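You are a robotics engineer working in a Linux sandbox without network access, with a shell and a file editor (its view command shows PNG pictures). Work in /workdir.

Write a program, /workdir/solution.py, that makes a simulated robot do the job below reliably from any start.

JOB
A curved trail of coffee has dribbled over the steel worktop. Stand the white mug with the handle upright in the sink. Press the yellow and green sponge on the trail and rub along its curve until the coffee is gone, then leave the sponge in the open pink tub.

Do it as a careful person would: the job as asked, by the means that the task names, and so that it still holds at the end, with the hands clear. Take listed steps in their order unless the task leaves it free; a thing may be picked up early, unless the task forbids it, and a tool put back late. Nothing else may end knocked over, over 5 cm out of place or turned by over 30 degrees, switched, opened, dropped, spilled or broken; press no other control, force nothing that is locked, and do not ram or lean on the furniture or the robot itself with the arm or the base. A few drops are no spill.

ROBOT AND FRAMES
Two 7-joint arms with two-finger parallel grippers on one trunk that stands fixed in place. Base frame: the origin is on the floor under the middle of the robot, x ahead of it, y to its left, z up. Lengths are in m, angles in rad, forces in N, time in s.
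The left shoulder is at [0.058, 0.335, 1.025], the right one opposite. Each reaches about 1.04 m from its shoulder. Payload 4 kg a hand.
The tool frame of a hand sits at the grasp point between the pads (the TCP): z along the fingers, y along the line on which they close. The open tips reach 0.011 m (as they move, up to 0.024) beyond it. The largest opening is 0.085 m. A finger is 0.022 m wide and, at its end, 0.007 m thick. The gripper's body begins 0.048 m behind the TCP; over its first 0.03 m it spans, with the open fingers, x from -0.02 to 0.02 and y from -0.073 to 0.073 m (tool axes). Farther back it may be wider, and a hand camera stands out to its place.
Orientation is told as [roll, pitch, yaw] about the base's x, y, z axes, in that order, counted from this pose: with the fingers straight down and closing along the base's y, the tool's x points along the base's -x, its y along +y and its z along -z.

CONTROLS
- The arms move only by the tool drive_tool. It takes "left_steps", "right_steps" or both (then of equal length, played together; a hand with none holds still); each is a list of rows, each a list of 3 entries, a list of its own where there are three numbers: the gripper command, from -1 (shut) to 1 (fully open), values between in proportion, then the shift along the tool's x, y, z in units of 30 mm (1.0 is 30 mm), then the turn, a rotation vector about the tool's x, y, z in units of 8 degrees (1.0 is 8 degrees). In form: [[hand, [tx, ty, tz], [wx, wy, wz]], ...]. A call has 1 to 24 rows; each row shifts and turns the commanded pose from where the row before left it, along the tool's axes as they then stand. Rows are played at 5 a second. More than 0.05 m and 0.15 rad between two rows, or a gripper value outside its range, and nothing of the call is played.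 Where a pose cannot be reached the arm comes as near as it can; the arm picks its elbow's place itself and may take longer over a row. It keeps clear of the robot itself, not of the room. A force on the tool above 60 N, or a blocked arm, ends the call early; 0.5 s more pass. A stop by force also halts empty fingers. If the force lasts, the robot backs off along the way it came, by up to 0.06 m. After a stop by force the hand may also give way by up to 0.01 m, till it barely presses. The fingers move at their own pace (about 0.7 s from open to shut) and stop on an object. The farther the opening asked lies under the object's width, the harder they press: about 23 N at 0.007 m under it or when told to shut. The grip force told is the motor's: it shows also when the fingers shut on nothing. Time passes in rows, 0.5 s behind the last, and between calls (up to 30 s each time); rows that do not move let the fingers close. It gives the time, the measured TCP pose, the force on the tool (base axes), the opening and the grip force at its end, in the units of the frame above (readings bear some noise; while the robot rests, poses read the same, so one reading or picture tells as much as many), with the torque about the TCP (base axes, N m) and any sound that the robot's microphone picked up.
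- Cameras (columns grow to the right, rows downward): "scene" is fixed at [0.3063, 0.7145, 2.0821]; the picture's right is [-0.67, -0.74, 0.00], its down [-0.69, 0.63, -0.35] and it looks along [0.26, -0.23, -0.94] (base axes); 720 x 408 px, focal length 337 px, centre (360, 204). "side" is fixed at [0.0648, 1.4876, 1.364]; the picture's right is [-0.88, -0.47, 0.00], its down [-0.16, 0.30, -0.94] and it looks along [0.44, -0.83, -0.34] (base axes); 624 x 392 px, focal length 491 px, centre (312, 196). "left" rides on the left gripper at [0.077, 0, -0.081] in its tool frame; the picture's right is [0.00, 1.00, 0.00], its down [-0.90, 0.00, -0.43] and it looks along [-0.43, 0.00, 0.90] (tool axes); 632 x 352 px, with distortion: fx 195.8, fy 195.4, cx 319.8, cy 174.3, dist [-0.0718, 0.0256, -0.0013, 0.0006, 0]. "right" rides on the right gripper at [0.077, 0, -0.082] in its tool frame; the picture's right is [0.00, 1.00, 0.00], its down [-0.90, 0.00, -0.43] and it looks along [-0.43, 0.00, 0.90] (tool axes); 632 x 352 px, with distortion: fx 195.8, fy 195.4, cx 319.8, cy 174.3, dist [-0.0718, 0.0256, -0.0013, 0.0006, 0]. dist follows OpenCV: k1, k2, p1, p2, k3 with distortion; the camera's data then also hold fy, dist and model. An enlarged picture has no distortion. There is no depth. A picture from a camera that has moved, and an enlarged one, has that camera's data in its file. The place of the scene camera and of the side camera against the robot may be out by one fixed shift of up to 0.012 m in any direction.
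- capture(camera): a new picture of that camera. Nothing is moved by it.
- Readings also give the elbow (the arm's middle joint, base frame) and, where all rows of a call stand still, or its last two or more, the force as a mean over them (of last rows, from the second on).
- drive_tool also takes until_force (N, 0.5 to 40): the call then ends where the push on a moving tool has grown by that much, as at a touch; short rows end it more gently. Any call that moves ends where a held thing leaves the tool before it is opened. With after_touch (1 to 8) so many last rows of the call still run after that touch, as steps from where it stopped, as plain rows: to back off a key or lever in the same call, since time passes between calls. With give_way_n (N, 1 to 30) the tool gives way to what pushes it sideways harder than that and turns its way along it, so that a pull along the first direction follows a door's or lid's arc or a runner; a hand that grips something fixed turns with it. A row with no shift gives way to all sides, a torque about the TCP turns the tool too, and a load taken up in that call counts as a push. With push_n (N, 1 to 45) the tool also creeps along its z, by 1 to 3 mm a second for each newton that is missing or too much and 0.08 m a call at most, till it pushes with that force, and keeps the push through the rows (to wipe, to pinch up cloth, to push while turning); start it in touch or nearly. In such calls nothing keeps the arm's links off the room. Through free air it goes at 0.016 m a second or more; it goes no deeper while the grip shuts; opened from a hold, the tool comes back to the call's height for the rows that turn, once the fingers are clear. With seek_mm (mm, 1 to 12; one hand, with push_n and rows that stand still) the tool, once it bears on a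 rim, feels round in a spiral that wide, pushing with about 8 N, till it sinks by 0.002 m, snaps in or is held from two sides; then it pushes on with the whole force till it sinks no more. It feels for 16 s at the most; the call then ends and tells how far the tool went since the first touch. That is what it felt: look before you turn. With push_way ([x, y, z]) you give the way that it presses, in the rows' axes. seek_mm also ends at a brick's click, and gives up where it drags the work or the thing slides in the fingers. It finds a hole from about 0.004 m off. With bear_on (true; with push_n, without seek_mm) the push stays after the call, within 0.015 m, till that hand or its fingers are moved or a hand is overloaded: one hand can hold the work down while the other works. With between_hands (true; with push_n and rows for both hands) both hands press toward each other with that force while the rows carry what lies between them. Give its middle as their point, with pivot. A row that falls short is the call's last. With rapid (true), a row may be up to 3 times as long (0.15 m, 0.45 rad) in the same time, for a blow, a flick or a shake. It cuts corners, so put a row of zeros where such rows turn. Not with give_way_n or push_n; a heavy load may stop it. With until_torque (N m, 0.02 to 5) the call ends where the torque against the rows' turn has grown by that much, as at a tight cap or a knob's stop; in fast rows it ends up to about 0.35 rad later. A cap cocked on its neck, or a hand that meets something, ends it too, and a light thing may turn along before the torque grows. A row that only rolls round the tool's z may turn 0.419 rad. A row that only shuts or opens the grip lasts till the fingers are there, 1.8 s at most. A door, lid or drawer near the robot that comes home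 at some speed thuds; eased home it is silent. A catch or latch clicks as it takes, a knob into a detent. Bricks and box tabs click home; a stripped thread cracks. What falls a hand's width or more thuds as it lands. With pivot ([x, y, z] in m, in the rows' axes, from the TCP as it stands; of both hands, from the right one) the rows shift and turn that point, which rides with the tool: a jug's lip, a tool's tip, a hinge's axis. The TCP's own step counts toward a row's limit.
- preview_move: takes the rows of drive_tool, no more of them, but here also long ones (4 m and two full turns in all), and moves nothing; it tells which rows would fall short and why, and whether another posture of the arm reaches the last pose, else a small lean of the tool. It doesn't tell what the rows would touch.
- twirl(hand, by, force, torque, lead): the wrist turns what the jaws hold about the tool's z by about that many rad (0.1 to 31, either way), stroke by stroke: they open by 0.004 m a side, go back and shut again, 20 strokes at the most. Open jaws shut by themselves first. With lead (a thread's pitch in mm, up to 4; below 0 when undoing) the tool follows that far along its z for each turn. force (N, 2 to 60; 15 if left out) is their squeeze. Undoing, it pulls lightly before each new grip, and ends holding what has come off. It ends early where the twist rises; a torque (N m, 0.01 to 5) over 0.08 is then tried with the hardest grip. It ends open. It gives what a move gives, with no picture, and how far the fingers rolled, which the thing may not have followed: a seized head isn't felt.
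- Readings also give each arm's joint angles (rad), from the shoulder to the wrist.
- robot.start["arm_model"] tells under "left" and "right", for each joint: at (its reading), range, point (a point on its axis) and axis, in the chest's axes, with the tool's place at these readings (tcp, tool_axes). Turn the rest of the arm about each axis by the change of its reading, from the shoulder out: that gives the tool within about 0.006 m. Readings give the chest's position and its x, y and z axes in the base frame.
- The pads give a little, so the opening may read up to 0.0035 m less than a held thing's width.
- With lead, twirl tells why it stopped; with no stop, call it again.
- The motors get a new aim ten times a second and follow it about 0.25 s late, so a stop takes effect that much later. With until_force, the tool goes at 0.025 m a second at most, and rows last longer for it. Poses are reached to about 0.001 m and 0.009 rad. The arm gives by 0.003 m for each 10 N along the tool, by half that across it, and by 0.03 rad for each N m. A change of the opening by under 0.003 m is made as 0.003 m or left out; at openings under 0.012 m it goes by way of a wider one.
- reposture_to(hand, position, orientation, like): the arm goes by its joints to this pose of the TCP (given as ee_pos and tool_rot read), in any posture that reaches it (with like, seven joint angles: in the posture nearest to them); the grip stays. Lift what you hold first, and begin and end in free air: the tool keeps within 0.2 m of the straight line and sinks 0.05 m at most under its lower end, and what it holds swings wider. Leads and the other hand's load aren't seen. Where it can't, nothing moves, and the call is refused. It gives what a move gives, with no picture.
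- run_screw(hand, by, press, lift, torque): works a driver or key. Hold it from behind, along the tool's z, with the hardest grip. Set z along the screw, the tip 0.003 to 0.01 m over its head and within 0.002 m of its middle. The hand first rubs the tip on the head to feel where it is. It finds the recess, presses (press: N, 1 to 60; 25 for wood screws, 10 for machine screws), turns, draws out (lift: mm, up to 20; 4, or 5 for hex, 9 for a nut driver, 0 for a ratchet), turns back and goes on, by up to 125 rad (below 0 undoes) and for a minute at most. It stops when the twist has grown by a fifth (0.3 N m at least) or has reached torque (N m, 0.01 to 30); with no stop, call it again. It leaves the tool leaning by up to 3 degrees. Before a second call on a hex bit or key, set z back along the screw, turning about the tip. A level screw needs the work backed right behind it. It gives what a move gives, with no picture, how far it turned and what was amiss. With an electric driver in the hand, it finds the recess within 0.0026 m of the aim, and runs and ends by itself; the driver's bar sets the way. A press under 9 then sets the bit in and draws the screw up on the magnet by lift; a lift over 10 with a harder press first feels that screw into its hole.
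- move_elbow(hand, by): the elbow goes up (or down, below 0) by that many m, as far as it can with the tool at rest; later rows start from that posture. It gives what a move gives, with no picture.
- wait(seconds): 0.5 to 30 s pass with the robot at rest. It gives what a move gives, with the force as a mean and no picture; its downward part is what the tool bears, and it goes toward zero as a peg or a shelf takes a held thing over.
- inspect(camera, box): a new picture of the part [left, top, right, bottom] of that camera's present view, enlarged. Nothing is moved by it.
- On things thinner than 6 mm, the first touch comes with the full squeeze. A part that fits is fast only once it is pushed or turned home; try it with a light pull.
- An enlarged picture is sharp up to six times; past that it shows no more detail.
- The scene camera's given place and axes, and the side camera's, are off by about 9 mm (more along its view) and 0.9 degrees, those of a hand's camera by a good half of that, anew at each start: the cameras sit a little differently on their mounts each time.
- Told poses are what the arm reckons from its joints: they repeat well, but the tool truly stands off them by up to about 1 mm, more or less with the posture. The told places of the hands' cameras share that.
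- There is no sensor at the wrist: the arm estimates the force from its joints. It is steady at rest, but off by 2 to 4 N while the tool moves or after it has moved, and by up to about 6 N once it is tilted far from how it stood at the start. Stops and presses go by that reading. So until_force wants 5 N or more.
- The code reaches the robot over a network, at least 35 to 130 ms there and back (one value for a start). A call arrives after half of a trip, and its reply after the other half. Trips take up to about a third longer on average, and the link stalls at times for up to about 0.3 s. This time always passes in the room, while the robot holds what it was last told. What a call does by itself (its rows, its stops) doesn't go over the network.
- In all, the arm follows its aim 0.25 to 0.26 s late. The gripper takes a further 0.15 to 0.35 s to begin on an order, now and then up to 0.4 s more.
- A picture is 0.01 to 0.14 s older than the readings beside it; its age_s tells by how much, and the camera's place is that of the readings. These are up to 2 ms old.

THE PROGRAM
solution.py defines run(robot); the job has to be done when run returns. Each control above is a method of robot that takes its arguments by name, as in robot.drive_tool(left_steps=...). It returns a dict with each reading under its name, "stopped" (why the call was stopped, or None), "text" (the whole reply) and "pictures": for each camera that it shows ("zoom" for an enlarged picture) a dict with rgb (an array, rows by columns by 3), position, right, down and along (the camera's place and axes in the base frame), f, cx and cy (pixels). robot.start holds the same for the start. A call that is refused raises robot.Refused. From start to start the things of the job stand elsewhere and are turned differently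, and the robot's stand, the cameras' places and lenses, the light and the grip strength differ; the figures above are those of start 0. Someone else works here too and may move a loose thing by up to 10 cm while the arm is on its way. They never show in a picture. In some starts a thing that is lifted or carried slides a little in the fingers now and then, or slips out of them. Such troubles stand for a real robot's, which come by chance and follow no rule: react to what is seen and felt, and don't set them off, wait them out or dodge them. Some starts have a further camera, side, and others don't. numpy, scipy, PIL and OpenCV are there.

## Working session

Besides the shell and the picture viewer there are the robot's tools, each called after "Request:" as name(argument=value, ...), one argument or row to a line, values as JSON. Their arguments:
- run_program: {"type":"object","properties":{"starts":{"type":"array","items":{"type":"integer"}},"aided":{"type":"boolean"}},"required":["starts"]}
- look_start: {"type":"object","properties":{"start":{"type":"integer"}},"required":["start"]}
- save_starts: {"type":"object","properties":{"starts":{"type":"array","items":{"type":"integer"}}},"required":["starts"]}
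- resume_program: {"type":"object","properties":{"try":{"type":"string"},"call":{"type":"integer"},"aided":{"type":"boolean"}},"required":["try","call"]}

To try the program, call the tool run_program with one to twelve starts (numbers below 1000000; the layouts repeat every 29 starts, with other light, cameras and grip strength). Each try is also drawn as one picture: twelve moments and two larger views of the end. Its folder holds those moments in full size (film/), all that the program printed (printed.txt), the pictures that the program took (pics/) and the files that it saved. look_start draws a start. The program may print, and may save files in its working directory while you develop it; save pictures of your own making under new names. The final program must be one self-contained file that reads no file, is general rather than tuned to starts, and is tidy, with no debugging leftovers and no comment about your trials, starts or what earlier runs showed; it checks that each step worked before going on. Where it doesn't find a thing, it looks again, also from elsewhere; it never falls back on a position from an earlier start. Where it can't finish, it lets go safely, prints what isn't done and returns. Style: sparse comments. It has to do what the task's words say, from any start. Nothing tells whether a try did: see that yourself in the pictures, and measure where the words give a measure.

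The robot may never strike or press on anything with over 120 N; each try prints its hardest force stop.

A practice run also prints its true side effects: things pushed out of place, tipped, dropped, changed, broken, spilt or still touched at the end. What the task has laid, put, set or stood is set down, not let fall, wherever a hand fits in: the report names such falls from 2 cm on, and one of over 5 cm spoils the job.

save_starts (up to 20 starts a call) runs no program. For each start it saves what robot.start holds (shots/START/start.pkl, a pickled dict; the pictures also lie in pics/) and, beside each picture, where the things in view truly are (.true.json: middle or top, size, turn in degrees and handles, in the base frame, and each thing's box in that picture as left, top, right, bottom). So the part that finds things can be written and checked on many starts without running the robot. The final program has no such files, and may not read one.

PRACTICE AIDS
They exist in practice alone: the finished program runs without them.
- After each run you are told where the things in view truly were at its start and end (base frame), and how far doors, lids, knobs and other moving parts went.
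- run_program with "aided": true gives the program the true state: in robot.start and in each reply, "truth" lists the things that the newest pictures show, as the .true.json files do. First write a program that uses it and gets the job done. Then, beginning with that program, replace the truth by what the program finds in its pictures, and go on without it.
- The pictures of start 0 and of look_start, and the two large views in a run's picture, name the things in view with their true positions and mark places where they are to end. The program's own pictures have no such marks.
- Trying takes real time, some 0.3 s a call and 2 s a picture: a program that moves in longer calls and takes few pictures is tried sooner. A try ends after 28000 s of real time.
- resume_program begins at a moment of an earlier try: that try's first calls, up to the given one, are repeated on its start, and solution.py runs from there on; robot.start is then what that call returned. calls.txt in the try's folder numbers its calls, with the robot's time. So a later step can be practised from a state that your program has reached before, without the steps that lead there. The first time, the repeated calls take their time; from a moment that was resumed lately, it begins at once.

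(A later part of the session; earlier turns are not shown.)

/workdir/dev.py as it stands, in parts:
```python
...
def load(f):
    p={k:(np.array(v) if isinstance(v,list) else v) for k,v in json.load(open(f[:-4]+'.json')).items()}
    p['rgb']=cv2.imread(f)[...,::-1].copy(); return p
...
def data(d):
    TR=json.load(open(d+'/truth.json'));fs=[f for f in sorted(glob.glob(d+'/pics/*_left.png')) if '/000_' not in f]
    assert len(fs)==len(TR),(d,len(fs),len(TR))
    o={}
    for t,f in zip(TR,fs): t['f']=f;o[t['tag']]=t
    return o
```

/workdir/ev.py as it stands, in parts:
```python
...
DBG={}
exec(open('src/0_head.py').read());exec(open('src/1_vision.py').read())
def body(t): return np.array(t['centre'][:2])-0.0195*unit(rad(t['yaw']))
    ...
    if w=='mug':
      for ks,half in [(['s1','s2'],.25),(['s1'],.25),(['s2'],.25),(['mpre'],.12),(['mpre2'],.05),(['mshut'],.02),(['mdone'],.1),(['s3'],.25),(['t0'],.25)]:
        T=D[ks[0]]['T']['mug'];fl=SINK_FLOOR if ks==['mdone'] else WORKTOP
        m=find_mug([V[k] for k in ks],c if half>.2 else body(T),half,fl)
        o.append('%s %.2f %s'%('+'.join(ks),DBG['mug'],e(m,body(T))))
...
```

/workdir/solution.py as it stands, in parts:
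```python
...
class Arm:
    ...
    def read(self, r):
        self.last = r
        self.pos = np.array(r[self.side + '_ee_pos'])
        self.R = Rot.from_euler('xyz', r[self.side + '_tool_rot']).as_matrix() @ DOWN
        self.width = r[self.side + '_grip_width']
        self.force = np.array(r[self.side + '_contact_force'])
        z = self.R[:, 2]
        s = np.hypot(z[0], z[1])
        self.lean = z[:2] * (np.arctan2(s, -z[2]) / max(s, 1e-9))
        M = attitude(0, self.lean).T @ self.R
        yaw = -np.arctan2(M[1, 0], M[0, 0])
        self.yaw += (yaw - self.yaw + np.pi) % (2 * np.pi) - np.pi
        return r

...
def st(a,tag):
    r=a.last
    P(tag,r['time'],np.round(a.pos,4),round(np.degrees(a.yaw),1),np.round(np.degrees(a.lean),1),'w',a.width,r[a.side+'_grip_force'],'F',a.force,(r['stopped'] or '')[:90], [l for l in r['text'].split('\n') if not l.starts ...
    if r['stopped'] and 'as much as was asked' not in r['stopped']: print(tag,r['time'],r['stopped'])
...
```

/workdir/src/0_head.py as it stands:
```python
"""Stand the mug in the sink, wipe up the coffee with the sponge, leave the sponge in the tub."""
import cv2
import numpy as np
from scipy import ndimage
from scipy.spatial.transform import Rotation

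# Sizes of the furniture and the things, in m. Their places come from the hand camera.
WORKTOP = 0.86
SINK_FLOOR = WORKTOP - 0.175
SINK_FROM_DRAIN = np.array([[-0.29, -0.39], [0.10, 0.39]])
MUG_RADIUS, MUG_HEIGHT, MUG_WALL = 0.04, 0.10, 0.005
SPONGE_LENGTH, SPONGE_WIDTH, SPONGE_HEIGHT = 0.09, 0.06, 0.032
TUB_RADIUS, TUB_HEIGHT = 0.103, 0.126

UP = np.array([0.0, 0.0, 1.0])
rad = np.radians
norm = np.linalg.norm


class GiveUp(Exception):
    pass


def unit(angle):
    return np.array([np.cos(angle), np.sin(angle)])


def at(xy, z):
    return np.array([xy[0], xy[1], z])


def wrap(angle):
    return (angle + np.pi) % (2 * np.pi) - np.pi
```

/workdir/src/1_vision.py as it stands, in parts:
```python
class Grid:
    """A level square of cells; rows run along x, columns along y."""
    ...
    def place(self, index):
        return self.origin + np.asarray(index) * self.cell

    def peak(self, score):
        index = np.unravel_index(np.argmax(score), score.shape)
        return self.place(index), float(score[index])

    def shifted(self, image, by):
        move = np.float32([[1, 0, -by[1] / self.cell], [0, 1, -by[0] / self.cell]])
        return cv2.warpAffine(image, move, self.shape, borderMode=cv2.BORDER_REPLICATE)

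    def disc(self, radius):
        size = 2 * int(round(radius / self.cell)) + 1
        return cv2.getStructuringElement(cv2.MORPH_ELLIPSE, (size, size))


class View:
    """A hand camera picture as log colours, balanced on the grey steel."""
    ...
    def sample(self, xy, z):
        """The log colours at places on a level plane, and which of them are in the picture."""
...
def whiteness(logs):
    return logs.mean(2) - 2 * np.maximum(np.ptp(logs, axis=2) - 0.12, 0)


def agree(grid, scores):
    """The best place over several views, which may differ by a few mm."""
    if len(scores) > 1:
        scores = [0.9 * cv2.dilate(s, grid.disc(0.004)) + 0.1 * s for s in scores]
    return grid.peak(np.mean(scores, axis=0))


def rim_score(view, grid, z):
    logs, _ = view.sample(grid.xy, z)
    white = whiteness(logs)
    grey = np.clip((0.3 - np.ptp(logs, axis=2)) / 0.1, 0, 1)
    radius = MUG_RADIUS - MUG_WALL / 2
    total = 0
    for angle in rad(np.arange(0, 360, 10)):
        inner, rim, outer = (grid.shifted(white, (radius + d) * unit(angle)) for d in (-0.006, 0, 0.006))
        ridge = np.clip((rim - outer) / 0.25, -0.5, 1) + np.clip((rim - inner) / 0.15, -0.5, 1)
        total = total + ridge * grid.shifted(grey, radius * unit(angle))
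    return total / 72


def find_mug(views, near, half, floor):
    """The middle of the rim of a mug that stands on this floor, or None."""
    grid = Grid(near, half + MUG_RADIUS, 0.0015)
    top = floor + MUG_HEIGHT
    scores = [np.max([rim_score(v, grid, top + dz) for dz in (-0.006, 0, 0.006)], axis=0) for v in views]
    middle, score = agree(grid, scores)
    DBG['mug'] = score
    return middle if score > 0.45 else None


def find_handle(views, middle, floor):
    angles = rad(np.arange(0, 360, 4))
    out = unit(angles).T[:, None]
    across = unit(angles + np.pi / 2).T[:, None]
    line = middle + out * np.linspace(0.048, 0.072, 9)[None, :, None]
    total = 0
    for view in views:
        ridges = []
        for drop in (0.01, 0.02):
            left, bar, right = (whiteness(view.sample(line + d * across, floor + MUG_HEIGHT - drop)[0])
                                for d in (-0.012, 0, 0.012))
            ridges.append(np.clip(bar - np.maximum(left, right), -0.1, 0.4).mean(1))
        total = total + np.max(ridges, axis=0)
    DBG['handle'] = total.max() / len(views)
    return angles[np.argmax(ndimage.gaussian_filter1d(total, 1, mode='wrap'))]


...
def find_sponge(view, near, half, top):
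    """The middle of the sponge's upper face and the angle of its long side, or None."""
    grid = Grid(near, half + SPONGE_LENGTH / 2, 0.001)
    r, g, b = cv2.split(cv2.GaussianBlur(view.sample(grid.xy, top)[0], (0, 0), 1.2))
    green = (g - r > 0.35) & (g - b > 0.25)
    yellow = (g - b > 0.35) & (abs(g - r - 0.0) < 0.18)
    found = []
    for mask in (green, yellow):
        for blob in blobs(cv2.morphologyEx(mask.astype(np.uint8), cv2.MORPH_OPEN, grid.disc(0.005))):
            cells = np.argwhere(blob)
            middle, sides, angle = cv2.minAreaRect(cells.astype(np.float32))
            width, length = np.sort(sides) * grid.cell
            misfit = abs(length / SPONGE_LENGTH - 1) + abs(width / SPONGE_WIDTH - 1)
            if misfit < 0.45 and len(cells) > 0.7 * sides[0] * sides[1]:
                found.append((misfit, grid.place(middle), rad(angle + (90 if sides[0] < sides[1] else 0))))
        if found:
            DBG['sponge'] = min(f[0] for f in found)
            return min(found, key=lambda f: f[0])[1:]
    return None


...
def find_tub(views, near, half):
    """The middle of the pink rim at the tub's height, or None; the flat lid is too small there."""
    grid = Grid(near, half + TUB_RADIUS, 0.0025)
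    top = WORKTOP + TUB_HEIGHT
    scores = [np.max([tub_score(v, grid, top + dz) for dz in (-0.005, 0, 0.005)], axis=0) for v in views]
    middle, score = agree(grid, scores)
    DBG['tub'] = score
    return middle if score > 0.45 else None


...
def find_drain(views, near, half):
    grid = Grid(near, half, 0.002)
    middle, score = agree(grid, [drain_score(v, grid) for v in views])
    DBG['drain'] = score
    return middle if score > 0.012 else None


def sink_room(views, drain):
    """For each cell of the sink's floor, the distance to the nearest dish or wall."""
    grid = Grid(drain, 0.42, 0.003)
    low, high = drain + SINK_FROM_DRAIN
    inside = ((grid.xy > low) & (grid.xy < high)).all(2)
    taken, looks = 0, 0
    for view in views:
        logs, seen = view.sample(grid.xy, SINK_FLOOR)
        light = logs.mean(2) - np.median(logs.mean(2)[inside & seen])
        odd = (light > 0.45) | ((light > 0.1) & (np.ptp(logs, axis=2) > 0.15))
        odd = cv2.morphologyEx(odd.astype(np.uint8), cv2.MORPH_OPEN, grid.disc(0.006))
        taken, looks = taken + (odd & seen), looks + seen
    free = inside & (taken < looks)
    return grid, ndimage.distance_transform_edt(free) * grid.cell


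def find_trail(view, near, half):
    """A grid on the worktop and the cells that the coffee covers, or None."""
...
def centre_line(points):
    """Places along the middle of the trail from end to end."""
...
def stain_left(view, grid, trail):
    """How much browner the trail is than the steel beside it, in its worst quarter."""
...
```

```bash
cd /workdir; python - <<'E'
import re
s=open('src/1_vision.py').read()
a=s.index('def rim_score');b=s.index('def find_handle')
s=s[:a]+'''def rim_score(view, grid, z):
    """How well a thin white ring of the mug's size, with a colourless inside, fits round each cell."""
    logs, _ = view.sample(grid.xy, z)
    white = whiteness(logs)
    grey = np.clip((0.3 - np.ptp(logs, axis=2)) / 0.1, 0, 1)
    radius = MUG_RADIUS - MUG_WALL / 2
    angles = rad(np.arange(0, 360, 10))
    outward, inward = 0, 0
    for angle in angles:
        inner, rim, outer = (grid.shifted(white, (radius + d) * unit(angle)) for d in (-0.006, 0, 0.006))
        weight = grid.shifted(grey, radius * unit(angle)) / len(angles)
        outward = outward + weight * np.minimum(abs(rim - outer) / 0.25, 1)
        inward = inward + weight * np.clip((rim - inner) / 0.15, -0.5, 1)
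    inside = grid.disc(0.03).astype(np.float32)
    tint = cv2.filter2D(logs[..., 1] - logs[..., 0], -1, inside / inside.sum())
    return np.sqrt(outward * np.maximum(inward, 0)) * np.clip((0.14 - abs(tint)) / 0.06, 0, 1)


def find_mug(views, near, half, floor, least=0.55):
    """The middle of the rim of a mug that stands on this floor, or None."""
    grid = Grid(near, half + MUG_RADIUS + 0.005, 0.0015)
    within = (abs(grid.xy - near) <= half).all(2)
    top = floor + MUG_HEIGHT
    scores = [within * np.max([rim_score(v, grid, top + dz) for dz in (-0.006, 0, 0.006)], axis=0) for v in views]
    middle, score = agree(grid, scores)
    DBG['mug'] = score
    return middle if score > least else None


'''+s[b:]
s=s.replace("abs(g - r - 0.0)","abs(g - r)").replace("score > 0.012","score > 0.03")
s=s.replace("    low, high = drain + SINK_FROM_DRAIN\n    inside = ((grid.xy > low) & (grid.xy < high)).all(2)\n","    low, high = drain + SINK_FROM_DRAIN\n    inside = ((grid.xy > low + 0.025) & (grid.xy < high - 0.025)).all(2)\n")
s=s.replace("free = inside & (taken < looks)","free = inside & (taken < looks) & (norm(grid.xy - drain, axis=2) > 0.03)")
s=s.replace("grid = Grid(near, half + TUB_RADIUS, 0.0025)","grid = Grid(near, half + TUB_RADIUS + 0.005, 0.0025 if half < 0.15 else 0.004)")
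open('src/1_vision.py','w').write(s)
s=open('src/0_head.py').read().replace("[[-0.29, -0.39], [0.10, 0.39]]","[[-0.30, -0.39], [0.09, 0.39]]");open('src/0_head.py','w').write(s)
s=open('ev.py').read().replace("(['mpre2'],.05),(['mshut'],.02)","(['mpre2'],.012),(['mshut'],.012)").replace("c if half>.2 else body(T),half,fl)","c if half>.2 else body(D['mpre']['T']['mug'] if half<.02 else T),half,fl,.3)").replace(",(['t0'],.25)]:",",(['t0'],.25),(['k2'],.4)]:")
open('ev.py','w').write(s)
E
python ev.py mug
cat > src/2_arm.py <<'E'
TOOL_DOWN = np.diag([-1.0, 1.0, -1.0])
FULL_OPENING = 0.085
MOST_LEAN = rad(32)


def attitude(yaw, lean):
    """The tool's axes: turned by yaw about the vertical, then the fingers swung toward the level vector lean."""
    swing = Rotation.from_rotvec([lean[1], -lean[0], 0])
    return (swing * Rotation.from_euler('z', yaw)).as_matrix() @ TOOL_DOWN


class Arm:
    def __init__(self, robot, side):
        self.robot, self.side = robot, side
        self.opening, self.yaw = FULL_OPENING, 0.0
        model = robot.start['arm_model'][side]
        joints = np.array(model['point'])
        self.shoulder = robot.start['chest position'] + np.array(robot.start['chest axes']).T @ joints[1]
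        self.upper_arm = norm(joints[3] - joints[1])
        self.forearm = norm(joints[5] - joints[3])
        self.hand = norm(model['tcp'] - joints[5])
        self.read(robot.start)

    def read(self, reply):
        self.pos = np.array(reply[self.side + '_ee_pos'])
        self.axes = Rotation.from_euler('xyz', reply[self.side + '_tool_rot']).as_matrix() @ TOOL_DOWN
        self.width = reply[self.side + '_grip_width']
        self.squeeze = reply[self.side + '_grip_force']
        self.elbow = np.array(reply[self.side + '_elbow'])
        self.stopped = reply['stopped']
        fingers = self.axes[:, 2]
        level = max(norm(fingers[:2]), 1e-9)
        self.lean = fingers[:2] * np.arctan2(level, -fingers[2]) / level
        turn = attitude(0, self.lean).T @ self.axes
        self.yaw += wrap(-np.arctan2(turn[1, 0], turn[0, 0]) - self.yaw)

    def bearing(self, place):
        return np.arctan2(place[1] - self.shoulder[1], place[0] - self.shoulder[0])

    def wrist(self, pos, lean):
        return pos - self.hand * attitude(0, lean)[:, 2] - self.shoulder

    def reaches(self, pos, lean):
        return norm(self.wrist(pos, lean)) < self.upper_arm + self.forearm - 0.013

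    def lean_for(self, pos, least=0.0):
        """The smallest outward lean with which the arm reaches pos."""
        for angle in np.arange(least, MOST_LEAN, rad(1)):
            lean = angle * unit(self.bearing(pos))
            if self.reaches(pos, lean):
                break
        return lean

    def play(self, poses, **options):
        pos, axes, rows = self.pos, self.axes, []
        for next_pos, next_axes in poses:
            shift = axes.T @ (next_pos - pos) / 0.03
            turn = Rotation.from_matrix(axes.T @ next_axes).as_rotvec() / rad(8)
            rows.append([2 * self.opening / FULL_OPENING - 1, shift.tolist(), turn.tolist()])
            pos, axes = next_pos, next_axes
        self.read(self.robot.drive_tool(**{self.side + '_steps': rows}, **options))

    def go(self, pos, yaw=None, lean=None, step=0.035, **options):
        """Moves in a straight line; tells whether it got there unhindered."""
        start = np.r_[self.pos, self.yaw, self.lean]
        end = np.r_[pos, self.yaw if yaw is None else yaw, self.lean if lean is None else lean]
        change = end - start
        count = int(np.ceil(max(norm(change[:3]) / step, norm(change[3:]) / 0.13, 1)))
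        path = np.linspace(start, end, count + 1)[1:]
        for first in range(0, count, 20):
            self.play([(p[:3], attitude(p[3], p[4:])) for p in path[first:first + 20]], **options)
            if self.stopped:
                return False
        return norm(self.pos - pos) < 0.008

    def set_opening(self, opening):
        self.opening = opening
        self.play([(self.pos, self.axes)] * 4)

    def elbow_aside(self):
        wrist = self.wrist(self.pos, self.lean)
        return abs((self.elbow - self.shoulder)[:2] @ unit(np.arctan2(wrist[1], wrist[0]) + np.pi / 2))

    def square_up(self, yaw):
        """Takes the posture with the elbow on top, in which the wrist can turn from yaw to nearly a full turn less."""
        wrist = self.wrist(self.pos, (0, 0))
        span, a, b = norm(wrist), self.upper_arm, self.forearm
        bearing = np.arctan2(wrist[1], wrist[0])
        lift = np.arccos(wrist[2] / span) - np.arccos(np.clip((a * a + span * span - b * b) / (2 * a * span), -1, 1))
        bend = np.arccos(np.clip((span * span - a * a - b * b) / (2 * a * b), -1, 1))
        like = [-bearing, lift, 0, bend, 0, np.pi - lift - bend, bearing - yaw - np.pi]
        self.yaw = yaw
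        self.read(self.robot.reposture_to(hand=self.side, position=self.pos.tolist(), orientation=[0, 0, float(yaw)],
                                          like=[float(q) for q in like]))

    def raise_elbow(self):
        try:
            self.read(self.robot.move_elbow(hand=self.side, by=0.15))
        except self.robot.Refused:
            pass


E
cat > src/3_job.py <<'E'
TRIES = 5
LOOK_HEIGHT = WORKTOP + 0.28
MUG_GRIP_DEPTH = 0.015
SPONGE_GRIP = 0.04
WIPE_FORCE = 8


class Lost(Exception):
    """The thing is no longer in the fingers."""


class Job:
    def __init__(self, robot):
        self.robot = robot
        self.arm = Arm(robot, 'left')
        self.home = self.arm.pos
        self.front = self.arm.shoulder[:2] + [0.58, 0]
        self.held = None
        self.drain = self.tub = None

    def look(self):
        return View(self.robot.capture(camera='left')['pictures']['left'])

    def check_grip(self):
        arm = self.arm
        firm = arm.squeeze > 2.5 and arm.width > 0.002
        if self.held and not firm:
            self.held = None
            raise Lost

    def move(self, pos, yaw=None, lean=None):
        """A move through free air."""
        arm = self.arm
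        for _ in range(3):
            arrived = arm.go(pos, yaw, lean)
            self.check_grip()
            if not arrived or arm.elbow_aside() > 0.11:
                arm.raise_elbow()
            if arrived:
                return
        raise GiveUp('the arm is hindered')

    def feel(self, pos, force=6):
        """A slow move that ends at a touch; tells whether there was one."""
        self.arm.go(pos, step=0.02, until_force=force)
        self.check_grip()
        return bool(self.arm.stopped)

    def rise(self, z):
        """Up to height z, drawing back toward the shoulder as far as the reach needs it."""
        arm = self.arm
        if arm.pos[2] < z:
            pos = at(arm.pos, z)
            while not arm.reaches(pos, arm.lean):
                pos[:2] -= 0.005 * unit(arm.bearing(pos))
            self.move(pos)

    def release(self, opening):
        self.held = None
        self.arm.set_opening(opening)

    def look_from(self, xy, z=LOOK_HEIGHT):
        """With the camera on the robot's side of the hand, where the steel throws back no glare."""
        arm = self.arm
        pos = at(xy, z)
        self.rise(WORKTOP + 0.16)
        self.move(pos, arm.bearing(pos) - rad(18), arm.lean_for(pos, rad(5)))
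        return self.look()

    def search(self, what, find):
        """Looks from one place after another until find(latest views) gives something."""
        views = []
        for offset in ([-0.06, 0.085], [-0.06, -0.085], [-0.02, 0], [-0.14, 0], [-0.06, 0.22], [-0.08, -0.15]):
            views.append(self.look_from(self.front + offset))
            found = find(views[::-1])
            if found is not None:
                return found
        raise GiveUp(f"the {what} wasn't found")

    def get_ready(self):
        other = Arm(self.robot, 'right')
        if other.pos[0] > 0.31:
            other.go(np.r_[0.30, other.pos[1:]])
        self.arm.square_up(self.arm.bearing(self.arm.pos) - rad(25))

    def survey(self):
        def landmarks(views):
            if self.drain is None:
                self.drain = find_drain(views[:1], self.front + [0.15, 0.5], 0.35)
            if len(views) > 1:
                self.tub = find_tub(views[:2], self.front + [0.1, -0.1], 0.3)
            return None if self.drain is None or self.tub is None else views

        return self.search('sink or the tub', landmarks)

    # The mug

    def choose_spot(self):
        """A free place on the sink's floor, as near to the arm as the room allows."""
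        arm, views = self.arm, []
        for offset, z in (([-0.23, -0.23], 0.22), ([-0.21, -0.09], 0.17), ([-0.17, -0.16], 0.17)):
            pos = at(self.drain + offset, WORKTOP + z)
            self.move(pos, arm.bearing(pos) - np.pi, arm.lean_for(pos, rad(20)))
            views.append(self.look())
            drain = find_drain(views[-2:], self.drain, 0.2)
            if drain is None or len(views) < 2:
                continue
            self.drain = drain
            grid, room = sink_room(views[-2:], drain)
            distance = norm(grid.xy - arm.shoulder[:2], axis=2)
            spot, score = grid.peak(np.where(room > 0.075, np.minimum(room, 0.105) - 0.15 * distance, -1))
            DBG['spot'] = (spot, room.max(), score)
            if score > -1:
                return spot
        raise GiveUp('no free place was found in the sink')

    def mug_hold(self, mug, side, tilt, floor):
        """The pose that pinches the mug's wall on this side, leaning along the wall."""
        pos = at(mug + (MUG_RADIUS - MUG_WALL / 2) * unit(side), floor + MUG_HEIGHT - MUG_GRIP_DEPTH)
        return pos, side - 1.5 * np.pi, tilt * unit(side - np.pi / 2)

    def choose_side(self, mug, handle, tilt, floor, avoid):
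        def merit(side):
            pos, _, lean = self.mug_hold(mug, side, tilt, floor)
            clear = min([abs(wrap(side - a)) for a in [handle] + avoid] + [rad(60)])
            near_tub = norm(pos[:2] - self.tub) < TUB_RADIUS + 0.09
            return clear - 0.2 * abs(side - rad(100)) - 0.5 * near_tub - 2 * (not self.arm.reaches(pos + 0.05 * UP, lean))

        return max(rad(np.arange(15, 171, 5)), key=merit)

    def hover_over_mug(self, mug, side, tilt, floor):
        pos, yaw, lean = self.mug_hold(mug, side, tilt, floor)
        pos = pos + at(-0.03 * unit(side - np.pi / 2), 0.1)
        while not self.arm.reaches(pos, lean):
            pos[:2] -= 0.005 * unit(self.arm.bearing(pos))
        self.arm.opening = 0.046
        self.move(pos, yaw, lean)
        return self.look()

    def take_mug(self, mug, tilt, floor, avoid):
        """One attempt; tells whether the mug is in the fingers."""
        arm, side = self.arm, rad(100)
        for _ in range(3):
            view = self.hover_over_mug(mug, side, tilt, floor)
            seen = find_mug([view], mug, 0.12, floor)
            if seen is None:
                return False
            handle = find_handle([view], seen, floor)
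            best = self.choose_side(seen, handle, tilt, floor, avoid)
            settled = norm(seen - mug) < 0.025 and abs(best - side) < rad(12)
            mug, side = seen, best
            if settled:
                break
        pos, yaw, lean = self.mug_hold(mug, side, tilt, floor)
        self.move(pos + 0.043 * UP, yaw, lean)
        if find_mug([self.look()], mug, 0.012, floor, least=0.33) is None:
            return False
        self.feel(pos, force=8)
        if arm.pos[2] > pos[2] + 0.006:
            avoid.append(side)
            return False
        arm.set_opening(0)
        if 0.002 < arm.width < 0.013:
            self.held = 'mug'
            return True
        if arm.width > 0.002:
            avoid.append(side)
        self.release(0.046)
        return False

    def stand_mug(self, pos, yaw, lean):
        arm = self.arm
        low = self.drain + SINK_FROM_DRAIN[0]
        entry = at([pos[0], min(low[1] + 0.14, pos[1])], WORKTOP + MUG_HEIGHT + 0.04)
        if arm.pos[2] > WORKTOP:
            self.rise(entry[2])
            self.move(entry, yaw, lean)
        self.move(pos + 0.1 * UP, yaw, lean)
        self.move(pos + 0.05 * UP)
        for force in (6, 9):
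            if self.feel(pos - 0.02 * UP, force) and arm.pos[2] < pos[2] + 0.03:
                break
        else:
            raise GiveUp("the mug didn't come down on the sink's floor")
        self.release(0.04)
        self.move(arm.pos + 0.06 * UP)
        self.move(at(0.5 * (pos + entry), WORKTOP + 0.09))
        self.entry = entry

    def mug_into_sink(self):
        arm = self.arm
        views = self.survey()
        mug = find_mug(views[:2], self.front, 0.25, WORKTOP)
        spot = self.choose_spot()
        side = arm.bearing(spot) + np.pi / 2
        tilt = norm(arm.lean_for(self.mug_hold(spot, side, 0, SINK_FLOOR)[0] + 0.1 * UP, rad(8)))
        avoid = []
        for _ in range(TRIES):
            if mug is None:
                arm.opening = FULL_OPENING
                mug = self.search('mug', lambda v: find_mug(v[:2], self.front, 0.25, WORKTOP) if v[1:] else None)
            try:
                if self.take_mug(mug, tilt, WORKTOP, avoid):
                    self.stand_mug(*self.mug_hold(spot, side, tilt, SINK_FLOOR))
                    stands = find_mug([self.look()], spot, 0.06, SINK_FLOOR) is not None
                    self.move(self.entry + 0.03 * UP)
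                    if stands:
                        return
            except Lost:
                DBG['lost'] = 'mug'
                self.look()
                self.release(0.046)
            self.rise(WORKTOP + 0.18)
            mug = None
        raise GiveUp("the mug couldn't be stood in the sink")

    # The sponge

    def take_sponge(self):
        arm = self.arm
        top = WORKTOP + SPONGE_HEIGHT
        for _ in range(TRIES):
            arm.opening = FULL_OPENING
            found = self.search('sponge', lambda v: find_sponge(v[0], self.front, 0.3, top))
            self.sponge_view = self.look()
            heights = [0.09, 0.04]
            for _ in range(6):
                middle, angle = found
                pos = at(middle, top - 0.001)
                yaw = arm.yaw + wrap(2 * (angle - arm.yaw)) / 2
                if yaw > arm.bearing(pos) - rad(15):
                    yaw -= np.pi
                lean = arm.lean_for(pos + 0.02 * UP)
                hover = pos - heights[0] * attitude(0, lean)[:, 2]
                while not arm.reaches(hover, lean):
                    hover[:2] -= 0.003 * unit(arm.bearing(hover))
                self.move(hover, yaw, lean)
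                found = find_sponge(self.look(), middle, 0.13, top)
                if found is None:
                    break
                if norm(found[0] - middle) > 0.015 or abs(wrap(2 * (found[1] - angle))) > rad(20):
                    self.rise(top + 0.08)
                    heights = [0.09, 0.04]
                else:
                    heights.pop(0)
                if not heights:
                    if self.pinch_sponge(at(found[0], pos[2])):
                        return
                    break
        raise GiveUp("the sponge couldn't be picked up")

    def pinch_sponge(self, pos):
        arm = self.arm
        self.move(pos - 0.04 * arm.axes[:, 2])
        self.feel(pos, force=7)
        seen = find_sponge(self.look(), pos[:2], 0.04, WORKTOP + SPONGE_HEIGHT)
        DBG['pinch'] = None if seen is None else seen[0] - arm.pos[:2]
        if arm.pos[2] > pos[2] + 0.004 or seen is None or norm(seen[0] - arm.pos[:2]) > 0.017:
            return False
        arm.set_opening(SPONGE_GRIP)
        if arm.squeeze < 2.5 or arm.width > SPONGE_WIDTH:
            self.release(FULL_OPENING)
            return False
        self.held = 'sponge'
        return True

    def with_sponge(self, step):
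        """Does the step, picking the sponge up again whenever it is lost."""
        for _ in range(TRIES):
            try:
                if not self.held:
                    self.take_sponge()
                return step()
            except Lost:
                DBG['lost'] = 'sponge'
                self.look()
                self.release(FULL_OPENING)
        raise GiveUp('the sponge keeps slipping away')

    def look_at_trail(self):
        middle, yaw = self.trail_pose
        pos = at(middle + 0.06 * unit(yaw), WORKTOP + 0.24)
        self.rise(WORKTOP + 0.09)
        self.move(pos, yaw, self.arm.lean_for(pos))
        return self.look()

    def locate_trail(self):
        def aim(trail):
            line = centre_line(trail[0].xy[trail[1]])
            across = np.arctan2(*(line[-1] - line[0])[::-1]) + np.pi / 2
            limit = self.arm.bearing(line[0]) - rad(25)
            self.trail_pose = line.mean(0), limit - (limit - across) % np.pi

        rough = find_trail(self.sponge_view, self.front, 0.3)
        for _ in range(3):
            aim(rough or self.search('trail', lambda v: find_trail(v[0], self.front, 0.3)))
            self.trail = find_trail(self.look_at_trail(), self.trail_pose[0], 0.16)
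            if self.trail:
                return
            rough = None
        raise GiveUp("the trail wasn't found")

    def rub(self, line):
        arm = self.arm
        touch = WORKTOP + SPONGE_HEIGHT
        self.move(at(line[0], touch + 0.03), self.trail_pose[1], arm.lean_for(at(line[0], touch + 0.03)))
        self.feel(at(line[0], touch - 0.008))
        axes = arm.axes
        for _ in range(3):
            stroke = [*line[1:], *line[-2::-1]]
            arm.play([(at(p, arm.pos[2]), axes) for p in stroke], push_n=WIPE_FORCE)
            self.check_grip()
            if arm.stopped:
                break

    def wipe(self):
        if self.trail is None:
            self.locate_trail()
        grid, cells = self.trail
        line = centre_line(grid.xy[cells])
        for _ in range(5):
            self.rub(line)
            left = stain_left(self.look_at_trail(), grid, cells)

    def wipe_trail(self):
        self.trail = None
        self.with_sponge(self.wipe)

    def over_tub(self, z):
        """The pose at height z on the slanted way into the tub."""
        arm = self.arm
        bottom = at(self.tub, WORKTOP + 0.035)
        lean = arm.lean_for(bottom + 0.02 * UP, rad(10))
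        fingers = attitude(0, lean)[:, 2]
        return bottom + fingers * (z - bottom[2]) / fingers[2], arm.bearing(bottom) - np.pi, lean

    def lay_sponge(self):
        arm = self.arm
        rim = WORKTOP + TUB_HEIGHT
        for attempt in range(TRIES):
            self.rise(rim + 0.09)
            for z in (rim + 0.09, rim + 0.055):
                self.move(*self.over_tub(z))
                seen = find_tub([self.look()], self.tub, 0.12)
                moved = seen is None or norm(seen - self.tub) > 0.025
                if seen is None:
                    seen = self.search('tub', lambda v: find_tub(v[:1], self.tub, 0.25))
                self.tub = seen
                if moved:
                    break
            if moved:
                continue
            self.move(*self.over_tub(rim + 0.05))
            self.feel(self.over_tub(WORKTOP + 0.02)[0], force=6 + attempt)
            if arm.pos[2] < WORKTOP + 0.055:
                self.release(SPONGE_WIDTH + 0.01)
            self.move(*self.over_tub(rim + 0.09))
            if not self.held:
                seen = find_sponge(self.look(), self.tub, 0.08, WORKTOP + SPONGE_HEIGHT + 0.005)
                if seen is None:
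                    raise Lost
                return
        raise GiveUp("the sponge couldn't be laid in the tub")

    def sponge_into_tub(self):
        self.with_sponge(self.lay_sponge)

    def withdraw(self):
        self.rise(WORKTOP + 0.2)
        self.move(at(self.front - [0.2, 0], LOOK_HEIGHT), lean=(0, 0))


def run(robot):
    job = Job(robot)
    steps = [('the mug into the sink', job.mug_into_sink), ('wiping up the coffee', job.wipe_trail),
             ('the sponge into the tub', job.sponge_into_tub)]
    try:
        job.get_ready()
        while steps:
            steps[0][1]()
            steps.pop(0)
    except (GiveUp, robot.Refused) as trouble:
        print(f"Not done: {', '.join(name for name, _ in steps)} ({trouble}).")
    job.withdraw()
E
cat > src/9_dev.py <<'E'


import json, time, traceback
LOG = open('log.txt', 'w')
def P(*a): print(*a, file=LOG, flush=True)
class _D(dict):
    def __setitem__(s, k, v):
        P('      ', k, np.round(v, 3) if isinstance(v, (float, np.ndarray, np.floating)) else v)
        if k == 'lost': print('LOST', v)
DBG = _D()
np.set_printoptions(precision=3, suppress=True)
_read = Arm.read
def _r(a, r):
    _read(a, r)
    st = [f.name for f in traceback.extract_stack()[:-1] if f.filename == __file__ and not f.name.startswith('_') and f.name not in ('run', 'play', 'go', 'with_sponge')]
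    extra = [l for l in r['text'].split('\n') if not l.startswith(('left', 'right', 'chest', 'time', 'stopped', 'stops so'))]
    P('/'.join(st[-2:]), r['time'], a.pos, round(np.degrees(a.yaw)), np.round(np.degrees(a.lean)), 'w', a.width, a.squeeze, 'e%.2f' % a.elbow_aside(), 'Fz', r[a.side + '_contact_force'][2], (r['stopped'] or '').replace('the force on the tool changed by as much as was asked', 'TOUCH').split(';')[0], extra or '')
Arm.read = _r
_look = Job.look
_n = [0]
def _l(j):
    r = j.robot.capture(camera='left'); _n[0] += 1
    T = {t['name']: t for t in r.get('truth', [])}
    P('   pic', _n[0], *[(n, T[n]['centre'], T[n].get('yaw'), T[n].get('tilt')) for n in ('mug', 'sponge') if n in T])
    return View(r['pictures']['left'])
Job.look = _l
E
cat > build.sh <<'E'
#!/bin/bash
cd /workdir
if [ "$1" = final ]; then cat src/[0-3]_*.py | grep -v '^ *DBG\[' > solution.py; else cat src/[0-9]_*.py > solution.py; fi
python -m py_compile solution.py
E
chmod +x build.sh; ./build.sh
```

```text
start1 | s1+s2 0.86 -4,-0 | h-1/0.37 | s1 0.82 -7,3 | s2 0.92 1,-0 | h-105/0.39 | mpre 0.91 -3,3 | h-1/0.37 | mpre2 0.49 45,6 | mshut 0.62 45,15 | mdone 0.27 None | s3 0.80 -6,3 | t0 0.61 -158,6 | k2 0.57 -38,238
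start11 | s1+s2 0.69 -5,0 | h1/0.13 | s1 0.66 -68,284 | s2 0.81 5,-3 | h1/0.09 | mpre 0.91 -3,2 | h5/0.39 | mpre2 0.71 -3,0 | mshut 0.74 -0,3 | mdone 1.00 -4,0 | s3 0.50 -66,-300 | t0 0.61 -204,-568 | k2 0.55 -92,396
start17 | s1+s2 0.94 7,4 | h-2/0.29 | s1 0.91 5,8 | s2 1.00 5,1 | h2/0.38 | mpre 0.91 -6,-5 | h6/0.34 | mpre2 0.85 -6,-3 | mshut 0.81 -6,-5 | mdone 1.00 -7,-10 | s3 0.60 -66,-295 | t0 0.62 -201,-563 | k2 0.59 37,326
start2 | s1+s2 0.80 6,-6 | h8/0.34 | s1 0.74 6,-7 | s2 0.89 -3,-3 | h0/0.31 | mpre 0.93 -6,3 | h0/0.40 | mpre2 0.79 -6,3 | mshut 0.70 -8,-3 | mdone 1.00 -8,-1 | s3 0.68 -44,-301 | t0 0.58 -206,-566 | k2 0.56 -55,356
start21 | s1+s2 0.72 4,-2 | h8/0.36 | s1 0.66 -65,295 | s2 0.81 4,-0 | h8/0.33 | mpre 0.94 -3,3 | h4/0.40 | mpre2 0.82 -6,6 | mshut 0.71 1,2 | mdone 1.00 -4,0 | s3 0.59 -65,-297 | t0 0.64 -200,-566 | k2 0.61 -79,298
start22 | s1+s2 0.72 -6,3 | h0/0.27 | s1 0.69 -66,302 | s2 0.86 -5,2 | h0/0.28 | mpre 0.89 0,0 | h0/0.40 | mpre2 0.78 0,2 | mshut 0.69 2,-3 | mdone 1.00 2,-2 | s3 0.68 -64,-295 | t0 0.71 -19,-334 | k2 0.55 -96,365
start3 | s1+s2 0.77 3,2 | h8/0.30 | s1 0.70 -66,303 | s2 0.91 3,2 | h8/0.27 | mpre 0.77 6,3 | h0/0.39 | mpre2 0.75 6,3 | mshut 0.76 6,3 | mdone 0.49 -56,32 | s3 0.71 -66,296 | t0 0.59 -201,27 | k2 0.63 -156,288
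start4 | s1+s2 0.82 -4,3 | h4/0.29 | s1 0.75 -3,-2 | s2 0.91 2,3 | h8/0.32 | mpre 0.91 4,3 | h0/0.40 | mpre2 0.81 4,6 | mshut 0.73 3,4 | mdone 0.99 2,6 | s3 0.67 -45,-318 | t0 0.63 -23,-333 | k2 0.53 -72,387
start5 | s1+s2 0.73 -6,-3 | h-41/0.10 | s1 0.68 -52,277 | s2 0.82 -1,-3 | h79/0.19 | mpre 0.90 -2,2 | h3/0.39 | mpre2 0.71 -2,0 | mshut 0.81 -5,-2 | mdone 1.00 -1,3 | s3 0.65 -64,-294 | t0 0.69 -19,-332 | k2 0.60 -91,321
start6 | s1+s2 0.77 -9,4 | h-2/0.37 | s1 0.67 -33,299 | s2 0.89 -3,4 | h2/0.38 | mpre 0.89 4,-2 | h2/0.39 | mpre2 0.72 4,-2 | mshut 0.74 4,-3 | mdone 0.99 3,0 | s3 0.66 -74,-298 | t0 0.57 -212,-574 | k2 0.59 -39,409
start8 | s1+s2 0.97 -2,-4 | h0/0.31 | s1 0.94 -4,1 | s2 1.00 -2,-5 | h0/0.37 | mpre 0.95 0,3 | h4/0.35 | mpre2 0.85 2,3 | mshut 0.78 -1,3 | mdone 0.99 -1,2 | s3 0.65 -56,-337 | t0 0.58 -216,-593 | k2 0.54 64,374
start9 | s1+s2 0.76 -4,-5 | h-2/0.34 | s1 0.69 -64,281 | s2 0.87 -4,-1 | h2/0.37 | mpre 0.87 4,0 | h-2/0.29 | mpre2 0.50 39,5 | mshut 0.53 51,-10 | mdone 0.54 -72,95 | s3 0.75 -10,273 | t0 0.56 15,239 | k2 0.61 -15,262
```

```bash
cd /workdir; cat > ev2.py <<'E'
from ev import *
def feats(view,m,z):
    ang=rad(np.arange(0,360,10));R=np.array([.012,.022,.0315,.0375,.0435,.05])
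    xy=m+unit(ang).T[:,None]*R[None,:,None]
    L,_=view.sample(xy,z);W=whiteness(L);g=L[...,1]-(L[...,0]+L[...,2])/2
    return [np.clip((W[:,3]-W[:,4])/.25,-.5,1).mean(),np.clip((W[:,3]-W[:,2])/.15,-.5,1).mean(),np.median(g[:,:3]),np.median(g[:,3]),np.median(L[:,:3,1]-L[:,:3,0]),np.median(W[:,3]),np.median(W[:,3])-np.median(W[:,:2]),np.median(W[:,3])-np.median(view.logs)]
rows={}
for d in sorted(glob.glob('runs/005_*')):
    D=data(d);c=np.array([0.64,0.33])
    for k in 's1 s2 mpre mpre2 s3 t0 k2'.split():
        v=View(load(D[k]['f']));b=body(D[k]['T']['mug'])
        m=find_mug([v],c if k[0]!='m' else b,.25 if k[0]!='m' else .012,WORKTOP,0)
        ok=norm(m-b)<.015;o=np.array(D['s1']['T']['sink']['top'][:2])-[0.715,0.85]
        cls=k if ok else ('bowl' if (m-o)[1]>.5 else 'other')
        rows.setdefault(cls,[]).append(feats(v,m,.96))
np.set_printoptions(precision=2)
print('out in gmid grim g-r Wrim rim-mid rim-med')
for k,v in rows.items(): print(k,len(v));print('  ',np.min(v,0));print('  ',np.max(v,0))
E
python ev2.py
```

```text
out in gmid grim g-r Wrim rim-mid rim-med
s1 5
   [ 0.15 -0.08  0.01  0.01 -0.01  4.48 -0.42  0.08]
   [ 0.71  0.72  0.02  0.01 -0.    5.19  0.62  0.69]
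s2 12
   [ 0.26 -0.01  0.01  0.   -0.03  4.88 -0.16  0.32]
   [ 1.    1.    0.02  0.01 -0.    5.36  1.19  0.83]
mpre 12
   [ 0.05  0.26  0.01  0.   -0.02  4.91  0.06  0.22]
   [0.99 0.98 0.02 0.02 0.   5.37 1.11 0.75]
mpre2 12
   [ 0.19  0.25  0.01 -0.01 -0.03  3.87 -0.06 -0.61]
   [0.85 0.88 0.02 0.01 0.01 5.1  0.99 0.6 ]
s3 1
   [ 0.33  0.56  0.01  0.01 -0.01  5.1   0.28  0.68]
   [ 0.33  0.56  0.01  0.01 -0.01  5.1   0.28  0.68]
other 9
   [-0.24  0.3  -0.01 -0.01 -0.01  3.57  0.05 -0.88]
   [-0.11  0.64 -0.    0.    0.01  4.46  0.57  0.01]
bowl 33
   [-0.24 -0.19 -0.01 -0.01 -0.04  3.31 -0.44 -1.07]
   [1.   0.69 0.08 0.09 0.09 5.1  0.72 0.49]
```

```bash
cd /workdir; python - <<'E'
s=open('src/1_vision.py').read()
s=s.replace("np.minimum(abs(rim - outer) / 0.25, 1)","np.clip((rim - outer) / 0.25, -0.2, 1)")
s=s.replace("cv2.filter2D(logs[..., 1] - logs[..., 0], -1,","cv2.filter2D(logs[..., 1] - logs[..., ::2].mean(2), -1,")
s=s.replace("np.sqrt(outward * np.maximum(inward, 0)) * np.clip((0.14 - abs(tint)) / 0.06, 0, 1)","np.sqrt(np.maximum(outward, 0) * np.maximum(inward, 0)) * np.clip((0.07 - abs(tint)) / 0.035, 0, 1)")
open('src/1_vision.py','w').write(s)
s=open('ev.py').read().replace("half,fl,.3)","half,fl,.5)");open('ev.py','w').write(s)
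E
python ev.py mug | sed 's/ | h[^|]*|/ |/g'
```

```text
start1 | s1+s2 0.86 -5,-0 | s1 0.82 -7,3 | s2 0.91 -8,-2 | mpre 0.91 -3,3 | mpre2 0.23 None | mshut 0.40 None | mdone 0.12 None | s3 0.80 -6,3 | t0 0.39 None | k2 0.36 None
start11 | s1+s2 0.68 -5,0 | s1 0.57 -5,3 | s2 0.80 -5,-1 | mpre 0.91 -3,2 | mpre2 0.64 0,3 | mshut 0.61 -0,3 | mdone 1.00 -4,0 | s3 0.34 None | t0 0.34 None | k2 0.39 None
start17 | s1+s2 0.93 7,4 | s1 0.90 5,8 | s2 1.00 5,1 | mpre 0.90 -6,-3 | mpre2 0.81 -6,-2 | mshut 0.71 -6,-0 | mdone 1.00 -7,-10 | s3 0.36 None | t0 0.34 None | k2 0.40 None
start2 | s1+s2 0.79 -1,-1 | s1 0.72 -3,3 | s2 0.88 -3,-3 | mpre 0.93 -8,3 | mpre2 0.77 -6,2 | mshut 0.59 -5,-3 | mdone 1.00 -8,-1 | s3 0.34 None | t0 0.36 None | k2 0.36 None
start21 | s1+s2 0.68 1,-0 | s1 0.60 1,1 | s2 0.78 -8,1 | mpre 0.93 -3,3 | mpre2 0.80 -6,6 | mshut 0.62 1,4 | mdone 1.00 -4,0 | s3 0.33 None | t0 0.39 None | k2 0.38 None
start22 | s1+s2 0.69 -6,2 | s1 0.55 -9,5 | s2 0.85 -6,3 | mpre 0.87 0,0 | mpre2 0.71 1,3 | mshut 0.57 4,0 | mdone 1.00 2,-2 | s3 0.40 None | t0 0.39 None | k2 0.38 None
start3 | s1+s2 0.73 -3,5 | s1 0.57 -5,5 | s2 0.90 -8,5 | mpre 0.73 3,4 | mpre2 0.73 3,4 | mshut 0.75 3,4 | mdone 0.28 None | s3 0.53 -5,6 | t0 0.39 None | k2 0.42 None
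start4 | s1+s2 0.81 -7,4 | s1 0.73 -10,7 | s2 0.89 -7,3 | mpre 0.88 4,3 | mpre2 0.77 4,6 | mshut 0.56 3,4 | mdone 0.99 2,6 | s3 0.34 None | t0 0.34 None | k2 0.38 None
start5 | s1+s2 0.73 -9,-2 | s1 0.67 -10,-2 | s2 0.79 -7,-2 | mpre 0.89 -2,2 | mpre2 0.51 -2,2 | mshut 0.60 -2,-0 | mdone 1.00 -1,3 | s3 0.34 None | t0 0.38 None | k2 0.36 None
start6 | s1+s2 0.77 -9,5 | s1 0.67 -8,5 | s2 0.88 -9,4 | mpre 0.85 4,-2 | mpre2 0.58 4,0 | mshut 0.60 8,-5 | mdone 0.98 3,0 | s3 0.37 None | t0 0.32 None | k2 0.40 None
start8 | s1+s2 0.96 -2,-2 | s1 0.92 -4,1 | s2 1.00 -2,-5 | mpre 0.95 0,3 | mpre2 0.77 2,3 | mshut 0.68 1,3 | mdone 0.99 -1,2 | s3 0.37 None | t0 0.38 None | k2 0.37 None
start9 | s1+s2 0.62 -7,-4 | s1 0.57 -6,-8 | s2 0.70 -4,-1 | mpre 0.61 3,3 | mpre2 0.22 None | mshut 0.44 None | mdone 0.20 None | s3 0.53 -9,-6 | t0 0.35 None | k2 0.36 None
```

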